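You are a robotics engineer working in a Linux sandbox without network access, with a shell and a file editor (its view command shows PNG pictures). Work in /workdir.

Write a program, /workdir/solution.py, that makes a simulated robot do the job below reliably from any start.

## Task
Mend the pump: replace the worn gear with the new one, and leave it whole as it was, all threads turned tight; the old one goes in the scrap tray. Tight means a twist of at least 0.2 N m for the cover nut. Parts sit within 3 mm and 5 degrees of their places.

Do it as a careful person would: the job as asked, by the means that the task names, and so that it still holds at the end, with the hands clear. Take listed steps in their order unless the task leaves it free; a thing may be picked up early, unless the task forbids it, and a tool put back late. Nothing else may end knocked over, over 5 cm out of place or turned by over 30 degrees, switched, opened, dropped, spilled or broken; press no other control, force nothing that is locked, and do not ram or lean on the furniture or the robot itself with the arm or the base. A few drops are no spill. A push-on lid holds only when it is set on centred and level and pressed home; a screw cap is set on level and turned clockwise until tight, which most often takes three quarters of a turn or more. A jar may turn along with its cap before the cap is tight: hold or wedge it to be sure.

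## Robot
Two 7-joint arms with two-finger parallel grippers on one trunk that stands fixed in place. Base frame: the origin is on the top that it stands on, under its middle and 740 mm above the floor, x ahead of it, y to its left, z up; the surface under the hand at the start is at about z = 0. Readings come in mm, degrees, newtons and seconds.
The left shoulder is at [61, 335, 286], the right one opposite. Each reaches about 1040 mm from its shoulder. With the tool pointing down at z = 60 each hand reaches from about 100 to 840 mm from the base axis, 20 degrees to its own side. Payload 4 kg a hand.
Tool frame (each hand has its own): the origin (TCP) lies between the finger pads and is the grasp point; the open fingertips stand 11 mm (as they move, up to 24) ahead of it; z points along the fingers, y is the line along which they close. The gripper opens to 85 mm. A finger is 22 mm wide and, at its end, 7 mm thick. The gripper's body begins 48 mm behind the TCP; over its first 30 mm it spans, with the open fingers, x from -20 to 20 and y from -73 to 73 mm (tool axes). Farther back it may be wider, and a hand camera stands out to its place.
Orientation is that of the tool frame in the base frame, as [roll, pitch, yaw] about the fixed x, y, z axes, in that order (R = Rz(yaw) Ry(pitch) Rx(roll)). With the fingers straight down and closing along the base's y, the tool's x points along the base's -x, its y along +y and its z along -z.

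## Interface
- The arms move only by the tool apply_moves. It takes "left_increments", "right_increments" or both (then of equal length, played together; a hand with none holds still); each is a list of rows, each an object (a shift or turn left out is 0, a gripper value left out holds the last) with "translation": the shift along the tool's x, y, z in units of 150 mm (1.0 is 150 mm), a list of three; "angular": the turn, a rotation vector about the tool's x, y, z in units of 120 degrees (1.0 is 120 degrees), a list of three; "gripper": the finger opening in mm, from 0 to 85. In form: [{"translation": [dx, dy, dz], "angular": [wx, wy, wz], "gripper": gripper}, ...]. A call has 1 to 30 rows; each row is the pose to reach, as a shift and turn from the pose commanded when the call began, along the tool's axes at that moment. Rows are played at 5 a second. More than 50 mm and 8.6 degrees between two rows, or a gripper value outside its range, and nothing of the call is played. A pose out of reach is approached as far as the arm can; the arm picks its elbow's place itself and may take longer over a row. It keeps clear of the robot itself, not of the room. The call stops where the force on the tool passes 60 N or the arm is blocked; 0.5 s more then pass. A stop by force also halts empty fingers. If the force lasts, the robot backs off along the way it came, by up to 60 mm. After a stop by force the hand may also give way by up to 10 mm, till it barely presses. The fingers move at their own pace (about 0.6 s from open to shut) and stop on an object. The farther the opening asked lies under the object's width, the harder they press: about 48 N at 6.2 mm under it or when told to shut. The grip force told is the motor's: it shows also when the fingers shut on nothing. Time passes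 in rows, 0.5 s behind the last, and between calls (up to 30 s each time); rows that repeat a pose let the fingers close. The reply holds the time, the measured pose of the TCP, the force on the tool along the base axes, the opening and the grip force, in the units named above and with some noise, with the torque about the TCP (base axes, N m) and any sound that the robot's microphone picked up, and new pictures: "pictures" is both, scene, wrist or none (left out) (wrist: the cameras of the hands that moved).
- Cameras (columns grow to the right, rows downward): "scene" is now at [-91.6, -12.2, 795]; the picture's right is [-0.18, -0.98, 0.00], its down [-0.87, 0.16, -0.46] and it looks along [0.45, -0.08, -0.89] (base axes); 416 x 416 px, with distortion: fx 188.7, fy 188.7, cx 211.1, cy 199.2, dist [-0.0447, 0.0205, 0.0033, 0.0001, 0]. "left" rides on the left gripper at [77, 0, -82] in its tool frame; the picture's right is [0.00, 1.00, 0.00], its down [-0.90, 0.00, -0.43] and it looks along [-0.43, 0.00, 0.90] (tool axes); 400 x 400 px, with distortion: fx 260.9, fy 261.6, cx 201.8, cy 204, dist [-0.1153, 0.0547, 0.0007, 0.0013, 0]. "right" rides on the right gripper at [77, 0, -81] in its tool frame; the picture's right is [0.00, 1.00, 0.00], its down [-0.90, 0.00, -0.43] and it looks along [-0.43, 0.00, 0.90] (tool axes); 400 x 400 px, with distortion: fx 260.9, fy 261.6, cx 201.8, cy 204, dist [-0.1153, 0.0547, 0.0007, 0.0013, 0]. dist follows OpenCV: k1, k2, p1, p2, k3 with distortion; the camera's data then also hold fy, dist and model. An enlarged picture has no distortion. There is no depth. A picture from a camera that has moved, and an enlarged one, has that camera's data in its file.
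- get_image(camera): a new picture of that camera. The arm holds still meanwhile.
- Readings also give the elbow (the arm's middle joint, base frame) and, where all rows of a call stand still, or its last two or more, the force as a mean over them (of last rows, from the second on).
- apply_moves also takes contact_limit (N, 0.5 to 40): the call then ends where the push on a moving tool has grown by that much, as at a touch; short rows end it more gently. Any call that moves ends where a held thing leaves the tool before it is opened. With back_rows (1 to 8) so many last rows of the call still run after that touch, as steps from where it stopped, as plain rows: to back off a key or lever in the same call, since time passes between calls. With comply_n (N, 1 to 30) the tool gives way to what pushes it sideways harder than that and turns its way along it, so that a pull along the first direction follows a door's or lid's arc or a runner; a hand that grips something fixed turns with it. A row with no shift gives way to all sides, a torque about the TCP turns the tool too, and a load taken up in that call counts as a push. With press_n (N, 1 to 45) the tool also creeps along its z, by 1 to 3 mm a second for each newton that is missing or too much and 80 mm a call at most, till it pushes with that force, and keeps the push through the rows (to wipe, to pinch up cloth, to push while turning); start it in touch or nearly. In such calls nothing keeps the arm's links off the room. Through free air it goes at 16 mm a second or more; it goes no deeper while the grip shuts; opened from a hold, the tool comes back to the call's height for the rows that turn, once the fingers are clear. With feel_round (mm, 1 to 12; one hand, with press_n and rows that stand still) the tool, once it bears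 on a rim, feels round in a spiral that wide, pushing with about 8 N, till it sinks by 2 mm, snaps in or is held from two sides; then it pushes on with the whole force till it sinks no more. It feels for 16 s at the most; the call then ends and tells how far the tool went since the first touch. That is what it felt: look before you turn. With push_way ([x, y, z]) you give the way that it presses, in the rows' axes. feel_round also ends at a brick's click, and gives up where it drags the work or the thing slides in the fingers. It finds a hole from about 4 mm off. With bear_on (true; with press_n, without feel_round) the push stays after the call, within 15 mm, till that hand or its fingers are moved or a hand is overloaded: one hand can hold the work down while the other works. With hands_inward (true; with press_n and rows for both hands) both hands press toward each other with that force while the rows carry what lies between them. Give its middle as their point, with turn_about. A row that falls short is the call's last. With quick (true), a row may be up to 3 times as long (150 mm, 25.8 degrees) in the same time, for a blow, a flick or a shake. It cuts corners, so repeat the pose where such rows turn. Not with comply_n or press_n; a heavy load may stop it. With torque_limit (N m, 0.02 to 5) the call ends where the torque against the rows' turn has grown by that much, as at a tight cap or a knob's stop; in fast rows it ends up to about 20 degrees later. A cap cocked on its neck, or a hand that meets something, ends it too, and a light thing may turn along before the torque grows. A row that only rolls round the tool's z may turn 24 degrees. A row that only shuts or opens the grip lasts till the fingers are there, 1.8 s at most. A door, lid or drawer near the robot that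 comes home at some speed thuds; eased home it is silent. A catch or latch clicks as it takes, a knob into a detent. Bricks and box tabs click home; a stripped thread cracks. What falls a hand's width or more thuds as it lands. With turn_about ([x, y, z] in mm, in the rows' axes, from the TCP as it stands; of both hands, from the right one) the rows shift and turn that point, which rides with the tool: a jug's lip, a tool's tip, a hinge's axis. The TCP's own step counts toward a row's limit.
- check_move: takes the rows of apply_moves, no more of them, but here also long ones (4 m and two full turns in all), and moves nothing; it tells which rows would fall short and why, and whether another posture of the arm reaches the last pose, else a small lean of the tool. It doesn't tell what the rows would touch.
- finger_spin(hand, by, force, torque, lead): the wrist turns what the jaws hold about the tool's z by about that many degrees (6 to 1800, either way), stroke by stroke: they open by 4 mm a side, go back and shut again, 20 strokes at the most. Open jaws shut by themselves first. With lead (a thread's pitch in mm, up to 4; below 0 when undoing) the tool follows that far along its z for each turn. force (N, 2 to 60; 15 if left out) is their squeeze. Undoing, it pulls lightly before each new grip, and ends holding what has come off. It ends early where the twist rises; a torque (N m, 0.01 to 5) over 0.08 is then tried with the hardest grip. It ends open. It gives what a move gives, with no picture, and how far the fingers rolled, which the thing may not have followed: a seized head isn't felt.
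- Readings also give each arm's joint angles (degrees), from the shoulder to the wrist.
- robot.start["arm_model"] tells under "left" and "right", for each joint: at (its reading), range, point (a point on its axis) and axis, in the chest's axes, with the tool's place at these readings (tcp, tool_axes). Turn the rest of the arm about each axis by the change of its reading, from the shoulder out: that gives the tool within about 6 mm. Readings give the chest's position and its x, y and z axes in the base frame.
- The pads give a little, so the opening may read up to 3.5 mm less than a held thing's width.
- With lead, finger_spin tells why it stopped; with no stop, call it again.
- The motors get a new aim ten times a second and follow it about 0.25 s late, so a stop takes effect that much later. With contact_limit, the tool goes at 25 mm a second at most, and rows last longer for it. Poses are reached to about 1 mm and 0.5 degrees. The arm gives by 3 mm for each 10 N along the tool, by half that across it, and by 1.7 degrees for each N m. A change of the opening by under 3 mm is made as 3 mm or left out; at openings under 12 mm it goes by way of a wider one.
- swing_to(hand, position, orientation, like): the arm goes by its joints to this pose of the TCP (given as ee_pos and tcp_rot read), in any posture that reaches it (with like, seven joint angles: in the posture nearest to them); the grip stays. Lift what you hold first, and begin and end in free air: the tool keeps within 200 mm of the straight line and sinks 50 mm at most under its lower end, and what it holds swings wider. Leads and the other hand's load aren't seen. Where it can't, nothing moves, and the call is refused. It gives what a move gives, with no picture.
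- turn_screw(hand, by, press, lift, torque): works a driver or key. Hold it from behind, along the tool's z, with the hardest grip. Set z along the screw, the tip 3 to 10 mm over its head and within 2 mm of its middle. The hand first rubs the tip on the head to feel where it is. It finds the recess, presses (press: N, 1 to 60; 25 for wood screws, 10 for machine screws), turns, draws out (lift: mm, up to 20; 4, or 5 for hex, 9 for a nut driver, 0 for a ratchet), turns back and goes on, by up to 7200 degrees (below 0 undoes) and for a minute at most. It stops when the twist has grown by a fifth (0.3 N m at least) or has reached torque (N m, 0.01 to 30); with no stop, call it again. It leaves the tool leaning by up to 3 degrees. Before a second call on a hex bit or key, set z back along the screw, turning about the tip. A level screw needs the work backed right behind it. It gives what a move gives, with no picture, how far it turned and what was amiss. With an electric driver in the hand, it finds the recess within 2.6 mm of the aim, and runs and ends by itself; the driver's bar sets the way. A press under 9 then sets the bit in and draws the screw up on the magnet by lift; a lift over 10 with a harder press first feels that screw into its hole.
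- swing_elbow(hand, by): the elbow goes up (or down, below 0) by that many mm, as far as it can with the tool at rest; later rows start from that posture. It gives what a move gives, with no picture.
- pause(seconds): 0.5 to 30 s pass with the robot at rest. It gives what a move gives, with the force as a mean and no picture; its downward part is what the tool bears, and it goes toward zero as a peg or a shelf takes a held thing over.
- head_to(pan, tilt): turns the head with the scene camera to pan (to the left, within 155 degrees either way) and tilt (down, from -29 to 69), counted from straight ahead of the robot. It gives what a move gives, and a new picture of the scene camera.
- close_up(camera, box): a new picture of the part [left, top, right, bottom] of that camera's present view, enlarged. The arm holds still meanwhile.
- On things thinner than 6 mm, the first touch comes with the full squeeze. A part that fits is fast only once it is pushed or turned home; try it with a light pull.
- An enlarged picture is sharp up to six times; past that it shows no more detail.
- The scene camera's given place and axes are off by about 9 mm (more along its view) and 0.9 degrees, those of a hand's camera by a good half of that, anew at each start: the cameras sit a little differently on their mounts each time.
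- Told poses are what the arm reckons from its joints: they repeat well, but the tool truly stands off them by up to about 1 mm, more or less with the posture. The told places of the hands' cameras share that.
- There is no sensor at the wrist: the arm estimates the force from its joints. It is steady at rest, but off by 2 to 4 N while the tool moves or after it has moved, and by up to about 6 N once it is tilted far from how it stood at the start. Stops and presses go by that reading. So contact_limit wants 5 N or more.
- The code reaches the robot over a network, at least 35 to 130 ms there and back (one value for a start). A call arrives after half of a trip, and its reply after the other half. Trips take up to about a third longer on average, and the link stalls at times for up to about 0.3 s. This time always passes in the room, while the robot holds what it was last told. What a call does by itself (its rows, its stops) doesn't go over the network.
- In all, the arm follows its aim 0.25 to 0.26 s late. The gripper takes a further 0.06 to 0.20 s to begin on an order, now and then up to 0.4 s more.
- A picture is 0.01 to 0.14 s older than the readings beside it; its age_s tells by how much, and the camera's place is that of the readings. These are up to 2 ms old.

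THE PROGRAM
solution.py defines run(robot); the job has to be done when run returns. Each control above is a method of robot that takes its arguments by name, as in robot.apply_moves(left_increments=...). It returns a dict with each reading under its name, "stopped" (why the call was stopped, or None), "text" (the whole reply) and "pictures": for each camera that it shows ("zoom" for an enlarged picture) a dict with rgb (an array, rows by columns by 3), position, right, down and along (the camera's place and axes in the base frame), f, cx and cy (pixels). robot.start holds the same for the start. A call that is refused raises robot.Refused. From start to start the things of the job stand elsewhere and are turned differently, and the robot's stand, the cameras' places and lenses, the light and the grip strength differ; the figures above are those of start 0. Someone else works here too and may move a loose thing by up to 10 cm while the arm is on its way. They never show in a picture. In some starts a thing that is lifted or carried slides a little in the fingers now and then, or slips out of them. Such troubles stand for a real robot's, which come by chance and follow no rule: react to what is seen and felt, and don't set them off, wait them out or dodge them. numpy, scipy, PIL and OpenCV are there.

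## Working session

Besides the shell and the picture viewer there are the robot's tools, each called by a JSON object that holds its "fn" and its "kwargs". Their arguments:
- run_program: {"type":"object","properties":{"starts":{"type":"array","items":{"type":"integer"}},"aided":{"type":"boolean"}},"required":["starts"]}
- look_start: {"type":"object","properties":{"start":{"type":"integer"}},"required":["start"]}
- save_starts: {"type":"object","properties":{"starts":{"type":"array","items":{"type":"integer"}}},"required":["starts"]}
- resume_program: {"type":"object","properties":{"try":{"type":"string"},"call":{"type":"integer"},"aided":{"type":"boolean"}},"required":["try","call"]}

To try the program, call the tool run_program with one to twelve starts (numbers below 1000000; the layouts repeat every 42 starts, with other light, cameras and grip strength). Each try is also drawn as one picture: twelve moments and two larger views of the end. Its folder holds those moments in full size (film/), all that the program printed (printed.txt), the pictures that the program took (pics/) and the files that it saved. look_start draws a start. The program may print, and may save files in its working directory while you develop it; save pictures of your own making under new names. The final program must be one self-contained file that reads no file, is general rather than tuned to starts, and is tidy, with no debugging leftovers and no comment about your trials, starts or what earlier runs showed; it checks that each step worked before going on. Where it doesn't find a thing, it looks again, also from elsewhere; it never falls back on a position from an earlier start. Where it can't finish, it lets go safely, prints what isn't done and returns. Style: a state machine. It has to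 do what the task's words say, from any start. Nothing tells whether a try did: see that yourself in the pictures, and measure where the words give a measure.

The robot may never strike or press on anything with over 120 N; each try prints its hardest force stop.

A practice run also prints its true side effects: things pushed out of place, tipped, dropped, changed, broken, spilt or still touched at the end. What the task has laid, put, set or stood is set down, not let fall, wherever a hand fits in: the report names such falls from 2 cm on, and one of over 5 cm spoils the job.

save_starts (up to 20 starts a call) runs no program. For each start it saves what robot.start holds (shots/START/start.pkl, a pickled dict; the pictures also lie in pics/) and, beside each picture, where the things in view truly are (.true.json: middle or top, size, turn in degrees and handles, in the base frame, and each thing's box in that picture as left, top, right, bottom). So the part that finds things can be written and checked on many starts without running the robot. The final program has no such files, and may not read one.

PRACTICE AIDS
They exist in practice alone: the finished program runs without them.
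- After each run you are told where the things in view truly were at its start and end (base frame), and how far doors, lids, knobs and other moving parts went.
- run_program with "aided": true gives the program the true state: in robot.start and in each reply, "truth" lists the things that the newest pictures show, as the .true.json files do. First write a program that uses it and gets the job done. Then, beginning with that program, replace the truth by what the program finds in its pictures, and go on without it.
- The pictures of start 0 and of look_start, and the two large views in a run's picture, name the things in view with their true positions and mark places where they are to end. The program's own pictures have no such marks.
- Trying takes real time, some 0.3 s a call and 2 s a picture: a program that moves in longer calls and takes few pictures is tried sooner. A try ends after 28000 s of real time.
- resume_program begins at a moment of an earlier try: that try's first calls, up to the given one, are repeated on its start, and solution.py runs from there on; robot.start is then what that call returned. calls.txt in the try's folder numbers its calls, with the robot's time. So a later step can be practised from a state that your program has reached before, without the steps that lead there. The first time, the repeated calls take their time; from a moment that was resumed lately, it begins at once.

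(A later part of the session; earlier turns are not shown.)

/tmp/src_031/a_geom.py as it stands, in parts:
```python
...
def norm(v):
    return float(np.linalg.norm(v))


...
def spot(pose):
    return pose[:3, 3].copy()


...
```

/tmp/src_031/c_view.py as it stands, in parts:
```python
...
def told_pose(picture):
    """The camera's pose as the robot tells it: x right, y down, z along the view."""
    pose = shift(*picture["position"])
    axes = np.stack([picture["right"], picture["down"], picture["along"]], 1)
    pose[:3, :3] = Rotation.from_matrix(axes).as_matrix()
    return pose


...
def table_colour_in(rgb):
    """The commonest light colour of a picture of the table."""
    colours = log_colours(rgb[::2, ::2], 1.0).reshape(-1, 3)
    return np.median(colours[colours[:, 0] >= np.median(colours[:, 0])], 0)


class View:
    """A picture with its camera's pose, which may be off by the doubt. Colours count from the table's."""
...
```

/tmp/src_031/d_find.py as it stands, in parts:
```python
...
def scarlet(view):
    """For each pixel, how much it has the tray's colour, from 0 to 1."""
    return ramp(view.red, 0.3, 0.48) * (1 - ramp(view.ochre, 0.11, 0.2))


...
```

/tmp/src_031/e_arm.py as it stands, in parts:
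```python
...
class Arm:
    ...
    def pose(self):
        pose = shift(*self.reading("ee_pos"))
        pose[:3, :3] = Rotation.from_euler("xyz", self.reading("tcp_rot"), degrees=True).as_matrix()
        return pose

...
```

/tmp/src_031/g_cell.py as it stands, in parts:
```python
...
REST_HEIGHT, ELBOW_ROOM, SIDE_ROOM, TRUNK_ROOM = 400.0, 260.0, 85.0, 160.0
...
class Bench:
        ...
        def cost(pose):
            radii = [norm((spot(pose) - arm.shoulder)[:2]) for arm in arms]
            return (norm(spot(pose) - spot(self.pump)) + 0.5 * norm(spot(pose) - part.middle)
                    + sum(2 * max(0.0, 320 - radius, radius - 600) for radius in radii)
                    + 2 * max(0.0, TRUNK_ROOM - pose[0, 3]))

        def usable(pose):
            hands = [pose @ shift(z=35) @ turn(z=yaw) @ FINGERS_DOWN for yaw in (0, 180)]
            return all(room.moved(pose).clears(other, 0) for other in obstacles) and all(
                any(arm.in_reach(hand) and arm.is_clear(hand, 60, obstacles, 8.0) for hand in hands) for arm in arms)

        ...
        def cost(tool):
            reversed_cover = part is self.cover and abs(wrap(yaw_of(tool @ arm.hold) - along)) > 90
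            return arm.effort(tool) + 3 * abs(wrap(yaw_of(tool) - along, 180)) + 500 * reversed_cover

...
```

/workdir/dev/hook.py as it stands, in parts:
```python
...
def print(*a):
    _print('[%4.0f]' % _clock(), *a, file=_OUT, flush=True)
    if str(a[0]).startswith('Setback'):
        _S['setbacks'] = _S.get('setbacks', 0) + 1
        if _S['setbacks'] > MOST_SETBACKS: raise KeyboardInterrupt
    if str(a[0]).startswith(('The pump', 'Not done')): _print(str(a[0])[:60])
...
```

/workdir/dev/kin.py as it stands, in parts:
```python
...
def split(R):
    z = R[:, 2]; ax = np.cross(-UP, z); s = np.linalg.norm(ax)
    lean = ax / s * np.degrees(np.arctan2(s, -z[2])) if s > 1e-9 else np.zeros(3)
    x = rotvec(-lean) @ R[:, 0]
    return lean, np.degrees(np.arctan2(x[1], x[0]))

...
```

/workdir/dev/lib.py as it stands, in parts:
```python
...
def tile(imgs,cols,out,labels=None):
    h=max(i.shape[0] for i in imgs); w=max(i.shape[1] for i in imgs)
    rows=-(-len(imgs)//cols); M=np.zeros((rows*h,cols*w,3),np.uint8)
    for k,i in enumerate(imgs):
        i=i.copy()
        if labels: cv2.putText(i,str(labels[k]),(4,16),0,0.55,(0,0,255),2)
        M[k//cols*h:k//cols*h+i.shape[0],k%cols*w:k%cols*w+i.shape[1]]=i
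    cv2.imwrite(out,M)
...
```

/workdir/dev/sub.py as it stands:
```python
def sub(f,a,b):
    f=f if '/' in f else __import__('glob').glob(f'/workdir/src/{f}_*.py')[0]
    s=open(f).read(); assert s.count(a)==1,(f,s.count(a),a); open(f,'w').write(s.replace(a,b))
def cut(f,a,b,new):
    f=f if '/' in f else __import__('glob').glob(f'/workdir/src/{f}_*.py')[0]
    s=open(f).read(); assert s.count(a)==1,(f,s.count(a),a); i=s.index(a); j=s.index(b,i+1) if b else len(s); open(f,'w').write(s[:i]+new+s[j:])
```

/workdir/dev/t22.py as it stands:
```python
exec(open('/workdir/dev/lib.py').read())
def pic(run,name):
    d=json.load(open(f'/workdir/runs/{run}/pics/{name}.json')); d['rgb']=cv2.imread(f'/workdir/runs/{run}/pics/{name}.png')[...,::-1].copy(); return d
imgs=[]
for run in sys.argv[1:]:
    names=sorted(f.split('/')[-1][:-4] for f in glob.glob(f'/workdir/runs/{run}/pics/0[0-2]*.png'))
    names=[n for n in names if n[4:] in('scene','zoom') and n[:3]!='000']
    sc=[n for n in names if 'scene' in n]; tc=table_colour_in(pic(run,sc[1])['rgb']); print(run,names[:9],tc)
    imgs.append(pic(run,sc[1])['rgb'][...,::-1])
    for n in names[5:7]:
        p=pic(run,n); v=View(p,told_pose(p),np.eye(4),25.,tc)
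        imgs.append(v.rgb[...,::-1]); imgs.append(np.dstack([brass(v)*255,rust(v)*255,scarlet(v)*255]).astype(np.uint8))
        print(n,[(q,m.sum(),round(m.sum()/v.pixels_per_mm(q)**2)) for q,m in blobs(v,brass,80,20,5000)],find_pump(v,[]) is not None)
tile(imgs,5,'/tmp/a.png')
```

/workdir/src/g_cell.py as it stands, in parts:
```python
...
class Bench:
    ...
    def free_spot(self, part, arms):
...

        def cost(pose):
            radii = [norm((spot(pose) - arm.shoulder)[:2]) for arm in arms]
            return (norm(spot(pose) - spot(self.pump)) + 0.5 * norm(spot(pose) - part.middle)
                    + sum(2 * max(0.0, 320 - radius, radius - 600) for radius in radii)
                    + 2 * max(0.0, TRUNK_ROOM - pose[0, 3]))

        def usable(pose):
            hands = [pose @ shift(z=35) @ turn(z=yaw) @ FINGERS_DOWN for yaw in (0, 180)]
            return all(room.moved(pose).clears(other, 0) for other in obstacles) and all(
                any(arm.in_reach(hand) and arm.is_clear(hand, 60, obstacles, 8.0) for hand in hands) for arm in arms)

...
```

```bash
cd /workdir && python3 - <<'E'
exec(open('dev/sub.py').read())
cut('g','''        def cost(pose):
            radii''','        def usable(pose):','''        def cost(pose):
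            radii = {arm: norm((spot(pose) - arm.shoulder)[:2]) for arm in self.arms}
            cramped = sum(max(0.0, 320 - radius) for radius in radii.values()) + max(0.0, TRUNK_ROOM - pose[0, 3])
            stretched = sum(max(0.0, radii[arm] - 600) for arm in arms)
            return norm(spot(pose) - spot(self.pump)) + 0.5 * norm(spot(pose) - part.middle) + 2 * (cramped + stretched)

''')
E
cat > /tmp/t.py <<'E'
exec(open('/workdir/dev/t22.py').read().split('imgs=[]')[0])
run='027_start105'; imgs=[];labs=[]
for f in sorted(glob.glob(f'/workdir/runs/{run}/pics/*.png')):
    n=f.split('/')[-1][:-4]; p=pic(run,n)
    if int(n[:3])>100:
        v=View(p,told_pose(p),np.eye(4),3.,table_colour_in(pic(run,'000_right')['rgb']))
        if scarlet(v).mean()>0.06: imgs.append(p['rgb'][...,::-1]); labs.append(n)
print(labs); tile(imgs[:12],4,'/tmp/a.png',labs)
E
python3 /tmp/t.py
```

```text
['205_right', '208_right', '209_zoom', '212_right', '213_zoom', '226_right', '227_zoom', '236_right', '237_right', '238_zoom', '243_right', '246_right', '247_zoom', '250_right', '251_zoom', '254_right', '255_right', '256_zoom']
```

View /tmp/a.png

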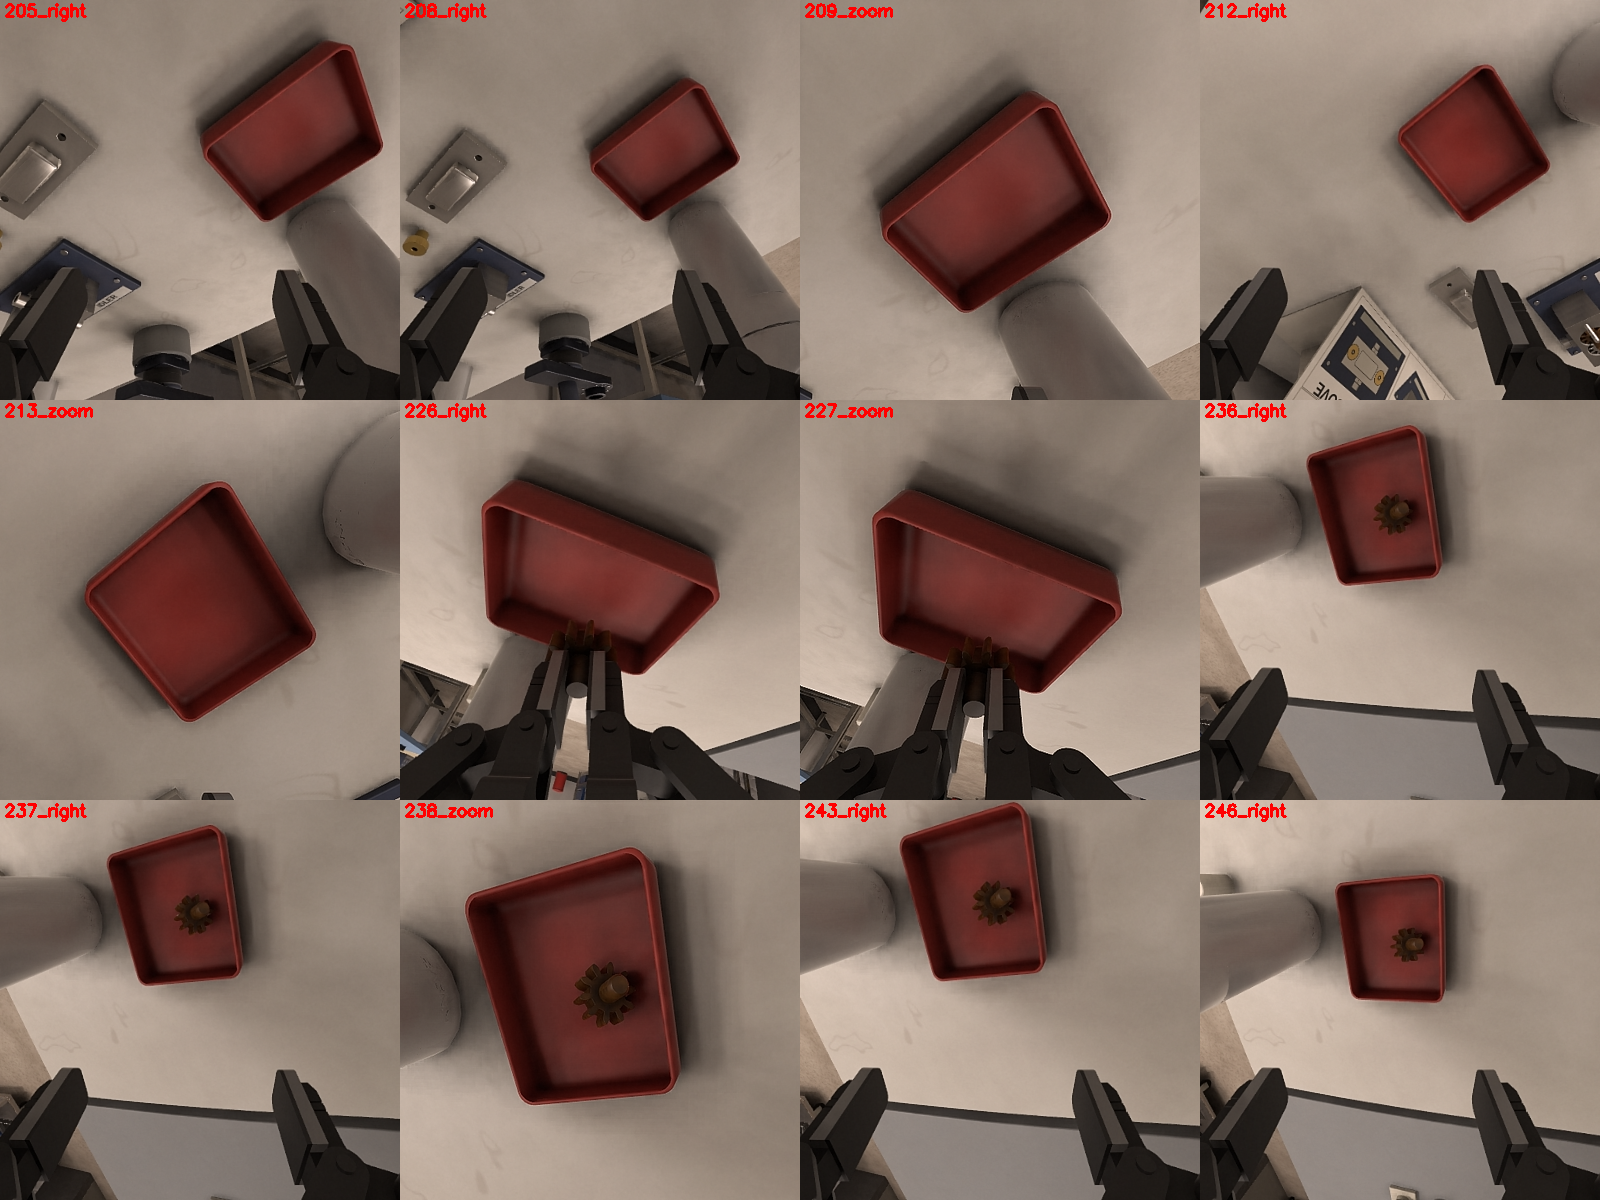

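```bash
cd /workdir && cat dev/build.sh && dev/build.sh final && wc -l solution.py && awk 'length>120{print FILENAME": "FNR": "length}' solution.py; grep -n -i "DEV\b\|truth\|debug" solution.py | head; python -c "import ast;ast.parse(open('solution.py').read());print('ok')"
```

```text
#!/bin/bash
# build.sh final | dev [stop state]
cd /workdir; cat src/*.py > solution.py
if [ "$1" = dev ]; then sed "s/^STOP_AT = None/STOP_AT = ${2:+\'$2\'}${2:-None}/; s/'$2'$2/'$2'/" dev/hook.py >> solution.py; fi
python3 -c "import ast;ast.parse(open('solution.py').read())" && wc -l solution.py
2213 solution.py
2213 solution.py
ok
```

```bash
cd /workdir && sed -n 1,560p solution.py
```

```text
"""Mends a gear pump.

A state machine (Job) undoes the two cover nuts, lifts the cover, puts the worn gear into the
scrap tray, meshes the new one, and closes and tightens the pump again. Things are found by
their colours and measured by fitting their shapes to the edges in the hand cameras' pictures.
Every step is checked; after a setback the hands are emptied and the state is entered anew.
"""

import collections
import contextlib
import enum
import functools
import itertools
from dataclasses import dataclass, replace
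from typing import Callable, Optional

import cv2
import numpy as np
from scipy.optimize import least_squares
from scipy.spatial.transform import Rotation

# ---------------------------------------------------------------------------
# Geometry. Lengths are in mm, angles in degrees; a pose is a 4 x 4 matrix.
# ---------------------------------------------------------------------------

UP = np.array([0.0, 0.0, 1.0])


def norm(v):
    return float(np.linalg.norm(v))


def wrap(angle, period=360.0):
    return (angle + period / 2) % period - period / 2


def bearing(v):
    return float(np.degrees(np.arctan2(v[1], v[0])))


def angle_between(a, b):
    return float(np.degrees(np.arctan2(norm(np.cross(a, b)), np.dot(a, b))))


def shift(x=0.0, y=0.0, z=0.0):
    pose = np.eye(4)
    pose[:3, 3] = x, y, z
    return pose


def turn(x=0.0, y=0.0, z=0.0):
    """The pose that turns by a rotation vector."""
    pose = np.eye(4)
    pose[:3, :3] = cv2.Rodrigues(np.radians([x, y, z]))[0]
    return pose


def turn_of(pose):
    return Rotation.from_matrix(pose[:3, :3]).as_rotvec(degrees=True)


def turn_onto(a, b):
    """The least turn that brings direction a onto direction b."""
    axis = np.cross(a, b)
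    if norm(axis) < 1e-9:
        axis = np.array([1.0, 0.0, 0.0])
    return turn(*(axis / norm(axis) * angle_between(a, b)))


def inverse(pose):
    return np.linalg.inv(pose)


def place(pose, points):
    return np.asarray(points, float) @ pose[:3, :3].T + pose[:3, 3]


def spot(pose):
    return pose[:3, 3].copy()


def yaw_of(pose):
    return bearing(pose[:3, 0])


def tilt_of(pose):
    return angle_between(pose[:3, 2], UP)


def flat_pose(x, y, yaw, z=0.0):
    return shift(x, y, z) @ turn(z=yaw)


def circle(radius, x=0.0, y=0.0, corners=24):
    angles = np.arange(corners) * 2 * np.pi / corners
    return np.c_[x + radius * np.cos(angles), y + radius * np.sin(angles)]


def rectangle(x0, x1, y0, y1):
    return np.array([[x0, y0], [x1, y0], [x1, y1], [x0, y1]], float)


def at_height(points, z):
    return np.c_[points, np.full(len(points), float(z))]


class Solid:
    """A convex prism, kept as its corners and as the planes that bound it."""

    def __init__(self, corners, normals, offsets):
        self.corners, self.normals, self.offsets = corners, normals, offsets
        self.low, self.high = corners.min(0), corners.max(0)

    @classmethod
    def prism(cls, outline, z0, z1):
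        sides = np.roll(outline, -1, 0) - outline
        normals = np.c_[sides[:, 1], -sides[:, 0]] / np.linalg.norm(sides, axis=1)[:, None]
        return cls(np.r_[at_height(outline, z0), at_height(outline, z1)],
                   np.r_[at_height(normals, 0), [UP, -UP]],
                   np.r_[(normals * outline).sum(1), z1, -z0])

    @classmethod
    def bar(cls, outline, x0, x1):
        """A prism along x, from its outline in y and z."""
        return cls.prism(np.array(outline, float), x0, x1).moved(turn(z=90) @ turn(x=90))

    def moved(self, pose):
        normals = self.normals @ pose[:3, :3].T
        return Solid(place(pose, self.corners), normals, self.offsets + normals @ pose[:3, 3])

    def clears(self, other, margin):
        """Whether a face of either solid keeps the other one off by the margin."""
        return ((self.low - other.high).max() > margin or (other.low - self.high).max() > margin
                or (other.corners @ self.normals.T - self.offsets).min(0).max() > margin
                or (self.corners @ other.normals.T - other.offsets).min(0).max() > margin)

    def holds(self, points, margin):
        return (points @ self.normals.T - self.offsets).max(1) < margin

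    def hides(self, points, eye, skin=0.15):
        """Which points cannot be seen from the eye."""
        height = points @ self.normals.T - self.offsets + skin
        slope = (eye - points) @ self.normals.T
        slope[np.abs(slope) < 1e-9] = 1e-9
        crossing = -height / slope
        enter = np.where(slope < 0, crossing, 0).max(1).clip(0)
        leave = np.where(slope > 0, crossing, 1).min(1).clip(None, 1)
        return enter < leave


class Shape:
    """A thing's solid parts and the edges by which it is known in a picture."""

    def __init__(self, spacing):
        self.spacing = spacing
        self.solids, self.barrels = [], []
        self.points, self.tangents = np.zeros((0, 3)), np.zeros((0, 3))

    def edge(self, a, b):
        a, b = np.asarray(a, float), np.asarray(b, float)
        count = max(1, round(norm(b - a) / self.spacing))
        steps = (np.arange(count)[:, None] + 0.5) / count
        self.points = np.r_[self.points, a + (b - a) * steps]
        self.tangents = np.r_[self.tangents, np.tile((b - a) / norm(b - a), (count, 1))]

    def outline(self, corners, z):
        for a, b in zip(corners, np.roll(corners, -1, 0)):
            self.edge([*a, z], [*b, z])

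    def ring(self, radius, z, x=0.0, y=0.0):
        count = max(10, round(2 * np.pi * radius / self.spacing))
        unit = circle(1.0, corners=count)
        self.points = np.r_[self.points, at_height(unit * radius + [x, y], z)]
        self.tangents = np.r_[self.tangents, at_height(unit[:, ::-1] * [-1, 1], 0)]

    def block(self, corners, z0, z1, edges=()):
        self.solids.append(Solid.prism(corners, z0, z1))
        for z in edges:
            self.outline(corners, z)

    def cylinder(self, radius, z0, z1, x=0.0, y=0.0, edges=()):
        self.solids.append(Solid.prism(circle(radius, x, y), z0, z1))
        if edges:
            self.barrels.append((np.array([x, y]), radius, z0, z1))
        for z in edges:
            self.ring(radius, z, x, y)

    def add(self, other, pose):
        """Adds another shape that stands upright at a pose."""
        self.solids += other.solids_at(pose)
        self.points = np.r_[self.points, place(pose, other.points)]
        self.tangents = np.r_[self.tangents, other.tangents @ pose[:3, :3].T]
        self.barrels += [(place(pose, [*middle, 0])[:2], radius, z0 + pose[2, 3], z1 + pose[2, 3])
                         for middle, radius, z0, z1 in other.barrels]
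        return self

    def solids_at(self, pose):
        return [solid.moved(pose) for solid in self.solids]

    def corners_at(self, pose):
        return place(pose, np.concatenate([solid.corners for solid in self.solids]))

    def seen_edges(self, pose, eye, others=()):
        """Edge points and their tangents, in the shape's frame, that an eye can see."""
        own_eye = place(inverse(pose), eye)
        points, tangents = [self.points], [self.tangents]
        for middle, radius, z0, z1 in self.barrels:
            way = own_eye[:2] - middle
            if norm(way) > 1.5 * radius:
                spread = np.degrees(np.arccos(radius / norm(way)))
                for angle in np.radians(bearing(way) + np.array([spread, -spread])):
                    side = middle + radius * np.array([np.cos(angle), np.sin(angle)])
                    for z in np.arange(z0 + 1, z1 - 0.5, self.spacing):
                        points.append([[*side, z]])
                        tangents.append([UP])
        points, tangents = np.concatenate(points), np.concatenate(tangents)
        seen = np.ones(len(points), bool)
        for solid in self.solids:
            seen &= ~solid.hides(points, own_eye)
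        for solid in others:
            seen &= ~solid.hides(place(pose, points), eye, skin=-0.7)
        return points[seen], tangents[seen]


# ---------------------------------------------------------------------------
# Shapes. Each stands on z = 0; the pump's x runs through its studs.
# ---------------------------------------------------------------------------

PLATE = rectangle(-89.5, 89.5, -69.7, 49.6)
PLATE_TOP, HOUSING_TOP, STUD_TOP = 8.0, 50.9, 76.0
STUDS, POCKETS = (-46.0, 46.0), (-15.25, 15.25)
GEAR_SEAT, NUT_SEAT, THREAD_START = 25.5, 60.0, 66.0
TOOTH_ANGLE, THREAD_PITCH = 36.0, 1.0
TRAY_FLOOR, TRAY_RIM, TRAY_INSIDE = 4.0, 30.0, (60.0, 50.0)


def pump_shape():
    shape = Shape(4.0)
    shape.block(PLATE, 0, PLATE_TOP, edges=[0, PLATE_TOP])
    shape.outline(rectangle(-75.4, 75.4, -67.4, -51), PLATE_TOP)
    shape.block(rectangle(-58, 58, -26, 26), PLATE_TOP, HOUSING_TOP - 1, edges=[PLATE_TOP, HOUSING_TOP])
    shape.block(rectangle(-11, 11, -48, 48), 18, 42)
    for x in STUDS:
        shape.cylinder(3, HOUSING_TOP, STUD_TOP, x)
    for x in POCKETS:
        shape.edge([x - 3, 19.3, HOUSING_TOP], [x + 3, 19.3, HOUSING_TOP])
        shape.edge([x - 3, -19.3, HOUSING_TOP], [x + 3, -19.3, HOUSING_TOP])
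    return shape


def gear_shape():
    """The gear has a stub below and a long shaft above; one tooth points along x."""
    shape = Shape(1.5)
    shape.cylinder(6, 0, 12, edges=[1])
    shape.cylinder(11.3, 12, 25.4)
    shape.cylinder(6, 25.4, 42, edges=[42])
    shape.ring(5, 43)
    tooth = np.array([[11, -1.6], [15.1, -2.1], [17.9, -0.7], [17.9, 0.7], [15.1, 2.1], [11, 1.6]])
    teeth = [tooth @ turn(z=angle)[:2, :2].T for angle in np.arange(0, 360, TOOTH_ANGLE)]
    for corners in teeth:
        shape.block(corners, 12, 25.4)
        for corner in corners[2:4]:
            shape.edge([*corner, 12], [*corner, 25.4])
    for z in (12, 25.4):
        shape.outline(np.concatenate(teeth), z)
    return shape


def toothless_gear_shape():
    shape = Shape(1.5)
    shape.cylinder(6, 0, 43)
    shape.cylinder(17, 12, 25.4)
    return shape


def nut_shape():
    shape = Shape(1.5)
    shape.cylinder(7.3, 0, 16.5, edges=[0])
    shape.cylinder(13.3, 16.5, 27, edges=[16.5, 27])
    for z in (0, 27):
        shape.ring(3.4, z)
    return shape


def cover_shape():
    shape = Shape(2.5)
    shape.block(rectangle(-58, 58, -26, 26), 0, 9.1, edges=[0, 9.1])
    shape.block(rectangle(-29, 29, -14, 14), 9.1, 20, edges=[9.1, 20])
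    shape.block(rectangle(-25, 25, -10, 10), 20, 22)
    for stud, pocket in zip(STUDS, POCKETS):
        shape.ring(3.4, 9.1, stud)
        shape.ring(4.7, 0, stud)
        shape.ring(7.5, 0, pocket)
    return shape


def tray_shape():
    shape = Shape(4.0)
    x, y = TRAY_INSIDE
    shape.block(rectangle(-x - 1.5, x + 1.5, -y - 2.5, y + 2.5), 0, TRAY_FLOOR)
    for quarter, (out, along) in enumerate([(x, y), (y, x)] * 2):
        wall = Shape(shape.spacing)
        wall.block(rectangle(out, out + 4.6, -along - 4.6, along + 4.6), TRAY_FLOOR, TRAY_RIM)
        wall.edge([out + 4.6, 3 - along, TRAY_RIM], [out + 4.6, along - 3, TRAY_RIM])
        wall.edge([out + 2, 6 - along, 0], [out + 2, along - 6, 0])
        shape.add(wall, turn(z=90 * quarter))
    return shape


def on_leaflet(across, up):
    """A point of the leaflet's leaning face, by its shares of the width and the height."""
    return np.array([420.0 * (across - 0.5), -96.0 + 151.0 * up, 258.0 * up])


def leaflet_shape():
    shape = Shape(16.0)
    shape.solids.append(Solid.bar([[-96, 0], [96, 0], [57, 262]], -210, 210))
    for up in (0.0, 0.46, 0.9, 1.0):
        shape.edge(on_leaflet(0, up), on_leaflet(1, up))
    for across in (0, 1):
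        shape.edge(on_leaflet(across, 0), on_leaflet(across, 1))
    for across in (0.26, 0.5, 0.74):
        shape.edge(on_leaflet(across, 0.46), on_leaflet(across, 0.9))
    return shape


PUMP, GEAR, TOOTHLESS_GEAR, NUT = pump_shape(), gear_shape(), toothless_gear_shape(), nut_shape()
COVER, TRAY, LEAFLET = cover_shape(), tray_shape(), leaflet_shape()
LEAFLET_PICTURES = Solid.bar([[-75, 35], [91, 35], [57, 262]], -210, 210)
CLOSED_PUMP = (pump_shape().add(COVER, shift(z=HOUSING_TOP))
               .add(NUT, shift(STUDS[0], 0, NUT_SEAT)).add(NUT, shift(STUDS[1], 0, NUT_SEAT)))

WRIST_BEHIND_TOOL, FINGER_SOLIDS = 309.5, 6


def fingertips(gap):
    """How far ahead of the TCP the fingertips stand."""
    return 22.5 - 11.5 * (gap / 85.0) ** 2


@functools.lru_cache(maxsize=None)
def hand_shape(gap):
    """The hand in the tool's frame, from the fingertips back to the wrist."""
    shape = Shape(1.0)
    inner, tip = gap / 2, fingertips(gap)
    pad = Solid.bar([[inner, tip - 38], [inner + 8, tip - 38], [inner + 8, tip], [inner, tip]], -11, 11)
    back = Solid.bar([[inner + 6, tip - 40], [inner + 22, tip - 40], [inner + 13, tip - 12],
                      [inner + 6, tip - 5]], -9, 9)
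    links = Solid.bar([[8, -62], [62, -75], [inner + 26, tip - 46], [inner + 4, tip - 38]], -18, 18)
    shape.solids = [solid.moved(turn(z=angle)) for solid in (pad, back, links) for angle in (0, 180)]
    shape.block(rectangle(-20, 20, -45, 45), -80, -48)
    shape.cylinder(48, -WRIST_BEHIND_TOOL - 50, -80)
    shape.block(rectangle(30, 92, -45, 45), -180, -84)
    return shape


# ---------------------------------------------------------------------------
# Pictures
# ---------------------------------------------------------------------------

def told_pose(picture):
    """The camera's pose as the robot tells it: x right, y down, z along the view."""
    pose = shift(*picture["position"])
    axes = np.stack([picture["right"], picture["down"], picture["along"]], 1)
    pose[:3, :3] = Rotation.from_matrix(axes).as_matrix()
    return pose


class Lens:
    def __init__(self, picture):
        self.focal = np.array([picture["f"], picture.get("fy", picture["f"])], float)
        self.centre = np.array([picture["cx"], picture["cy"]], float)
        self.dist = np.array(picture.get("dist", np.zeros(5)), float)
        self.size = np.array(picture["rgb"].shape[1::-1])

    def project(self, points):
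        """Pixels of points given in the camera's frame."""
        depth = np.maximum(points[..., 2], 1.0)
        x, y = points[..., 0] / depth, points[..., 1] / depth
        if self.dist.any():
            k1, k2, p1, p2, k3 = self.dist
            r2 = np.minimum(x * x + y * y, 4.0)
            gain = 1 + r2 * (k1 + r2 * (k2 + r2 * k3))
            x, y = (x * gain + 2 * p1 * x * y + p2 * (r2 + 2 * x * x),
                    y * gain + 2 * p2 * x * y + p1 * (r2 + 2 * y * y))
        return np.stack([x, y], -1) * self.focal + self.centre

    def ray(self, pixels):
        ways = np.ones((*pixels.shape[:-1], 3))
        ways[..., :2] = (pixels - self.centre) / self.focal
        for _ in range(8):
            ways[..., :2] += (pixels - self.project(ways * 100)) / self.focal
        return ways / np.linalg.norm(ways, axis=-1, keepdims=True)

    def shows(self, pixels, margin=2):
        return ((pixels >= margin) & (pixels <= self.size - 1 - margin)).all(-1)


def sample(image, pixels):
    """The image's values at these pixels; 0 outside."""
    flat = np.asarray(pixels, np.float32).reshape(-1, 2)
    count, width = len(flat), 1024
    grid = np.r_[flat, np.zeros((-count % width or width, 2), np.float32)].reshape(-1, width, 2)
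    values = cv2.remap(image, grid, None, cv2.INTER_LINEAR, borderMode=cv2.BORDER_CONSTANT)
    values = values.reshape(grid.size // 2, *image.shape[2:])[:count]
    return values.reshape(pixels.shape[:-1] + image.shape[2:])


def ramp(values, low, high):
    return np.clip((values - low) / (high - low), 0, 1).astype(np.float32)


def log_colours(rgb, blur):
    """Brightness, green over blue, and red over green; the last two do not change in a shadow."""
    logs = np.log(cv2.GaussianBlur(rgb.astype(np.float32), (0, 0), blur) + 8)
    red, green, blue = np.moveaxis(logs, 2, 0)
    return np.dstack([(red + green + blue) / 3, green - blue, red - green])


def table_colour_in(rgb):
    """The commonest light colour of a picture of the table."""
    colours = log_colours(rgb[::2, ::2], 1.0).reshape(-1, 3)
    return np.median(colours[colours[:, 0] >= np.median(colours[:, 0])], 0)


class View:
    """A picture with its camera's pose, which may be off by the doubt. Colours count from the table's."""

    def __init__(self, picture, told, correction, doubt, table_colour, hand=()):
        self.rgb, self.lens, self.doubt = picture["rgb"], Lens(picture), doubt
        self.told, self.table_colour, self.hand = told, table_colour, list(hand)
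        self.correct(correction)
        self.smooth = cv2.GaussianBlur(self.rgb.astype(np.float32), (0, 0), 0.8)
        self.level = cv2.GaussianBlur(self.smooth.mean(2), (0, 0), 6) + 30
        self.light, self.ochre, self.red = cv2.split(log_colours(self.rgb, 1.0) - np.float32(table_colour))

    def correct(self, correction):
        self.pose = self.told @ correction
        self.into_camera = inverse(self.pose)
        self.eye = spot(self.pose)

    def project(self, points):
        return self.lens.project(place(self.into_camera, points))

    def ray(self, pixels):
        return self.lens.ray(np.asarray(pixels, float)) @ self.pose[:3, :3].T

    def on_level(self, pixels, z):
        ways = self.ray(pixels)
        return self.eye + ways * (z - self.eye[2]) / np.minimum(ways[..., 2:], -1e-3)

    def pixels_per_mm(self, point):
        return self.lens.focal[0] / max(place(self.into_camera, point)[2], 1.0)

    def silhouette(self, solids):
        mask = np.zeros(self.light.shape, np.uint8)
        for solid in solids:
            pixels = np.clip(self.project(solid.corners), -2000, 2000)
            hull = cv2.convexHull(np.round(pixels * 16).astype(np.int32))
            cv2.fillConvexPoly(mask, hull, 1, shift=4)
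        return mask

    def sees(self, points, solids):
        """Which points are in the picture and not behind the hand or these solids."""
        seen = self.lens.shows(self.project(points), 4)
        for solid in [*self.hand, *solids]:
            seen &= ~solid.hides(points, self.eye, skin=-self.doubt)
        return seen

    def edge_field(self, blur, known):
        """Each pixel's edge strength, as a vector at twice the angle of the edge's normal; none on known solids."""
        rim = 2 * int(0.3 * self.doubt + 3) + 1
        blind = cv2.dilate(self.silhouette([*self.hand, *known]), np.ones((rim, rim), np.uint8))
        gx, gy = (cv2.Sobel(self.smooth, cv2.CV_32F, *order) / 8 for order in ((1, 0), (0, 1)))
        xx, yy, xy = (gx * gx).mean(2), (gy * gy).mean(2), (gx * gy).mean(2)
        strength = 1 - np.exp(-np.maximum(np.sqrt(xx + yy) / self.level - 0.006, 0) / 0.025)
        strength *= (1 - blind) / (xx + yy + 1e-6)
        return cv2.GaussianBlur(np.dstack([(xx - yy) * strength, 2 * xy * strength]), (0, 0), blur)

    def crossings(self, points, tangents):
        """For edge points: their pixels, and the direction across each edge."""
        pixels = self.project(points)
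        along = self.project(points + 0.5 * tangents) - pixels
        along /= np.linalg.norm(along, axis=-1, keepdims=True) + 1e-9
        return pixels, along[..., ::-1] * [-1, 1]

    def contrast(self, pixels, across, step=1.0):
        """How much the colour changes across an edge at these pixels."""
        change = sample(self.smooth, pixels + step * across) - sample(self.smooth, pixels - step * across)
        grey = change.mean(-1, keepdims=True)
        size = np.sqrt((grey ** 2).sum(-1) + 1.5 * ((change - grey) ** 2).sum(-1))
        return size / np.maximum(sample(self.level, pixels), 30) * self.lens.shows(pixels)

    def nearest_edges(self, pixels, across, reach):
        """The offset to the likeliest edge across each pixel, and its strength from 0 to 1."""
        offsets = np.arange(-np.ceil(reach) - 1, np.ceil(reach) + 1.1, 0.5)
        line = pixels[:, None] + across[:, None] * offsets[:, None]
        along = across[:, None, ::-1] * [1.0, -1.0]
        profile = sum(self.contrast(line + k * along, across[:, None]) for k in (-1.5, 0, 1.5)) / 3
        middle, before, after = profile[:, 1:-1], profile[:, :-2], profile[:, 2:]
        strength = 1 - np.exp(-np.maximum(middle - 0.015, 0) / 0.08)
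        peaks = (middle >= before) & (middle > after)
        merit = peaks * strength * (1 + middle) * np.exp(-0.5 * (offsets[1:-1] / (0.6 * reach)) ** 2)
        best = (np.arange(len(pixels)), merit.argmax(1))
        bend = before[best] - 2 * middle[best] + after[best]
        fine = 0.25 * (before[best] - after[best]) / np.minimum(bend, -1e-6)
        return offsets[1:-1][best[1]] + fine.clip(-0.5, 0.5), strength[best] * peaks[best]


def fit_edges(shape, views, pose_for, start, spread, reaches, others=()):
    """Adjusts numbers till the shape's edges lie on edges of the pictures.

    pose_for(numbers, view) gives the shape's pose; spread is how far each number may be
    expected to lie from its start; reaches is how far edges are sought, in mm, round by round.
    Returns the numbers and the share of the visible edges that was found.
    """
    start, spread = np.array(start, float), np.array(spread, float)
    numbers, share = start.copy(), 0.0
    for reach in reaches:
        slopes, misses, weights, found = [], [], [], []
        for view in views:
            pose = pose_for(numbers, view)
            points, tangents = shape.seen_edges(pose, view.eye, [*view.hand, *others])
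            pixels, across = view.crossings(place(pose, points), tangents @ pose[:3, :3].T)
            inside = view.lens.shows(pixels, 4)
            if inside.sum() < 24:
                continue
            points, pixels, across = points[inside], pixels[inside], across[inside]
            reach_px = max(2.0, reach * view.pixels_per_mm(place(pose, points).mean(0)))
            miss, strength = view.nearest_edges(pixels, across, reach_px)
            slope = [((view.project(place(pose_for(numbers + 0.01 * step, view), points)) - pixels)
                      * across).sum(1) / 0.01 for step in np.eye(len(numbers))]
            slopes.append(np.stack(slope, 1) / reach_px)
            misses.append(miss / reach_px)
            weights.append(strength)
            found.append(ramp(strength, 0.1, 0.4) * (np.abs(miss) < 0.6 * reach_px))
        if not slopes:
            return numbers, 0.0
        slopes, misses, weights = np.concatenate(slopes), np.concatenate(misses), np.concatenate(weights)
        step = np.zeros(len(numbers))
        for width in (1.0, 0.5, 0.25, 0.25):
            trust = weights / (1 + ((misses - slopes @ step) / width) ** 2) ** 2
            step = np.linalg.solve((slopes.T * trust) @ slopes + np.diag(spread ** -2.0),
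                                   (slopes.T * trust) @ misses + (start - numbers) / spread ** 2)
        numbers += step
        share = float(np.concatenate(found).mean())
    return numbers, share


def nudge(numbers):
    """The pose for three shifts and three turns."""
    return shift(*numbers[:3]) @ turn(*numbers[3:6])


# ---------------------------------------------------------------------------
# Finding things in pictures
# ---------------------------------------------------------------------------

COARSE_REACHES, FINE_REACHES = (6, 4, 3, 2, 1.3, 0.9, 0.6), (3, 2, 1.3, 0.9, 0.6)
SWAY = (0.6, 0.6, 0.3)                              # how far two views of one thing may disagree
```

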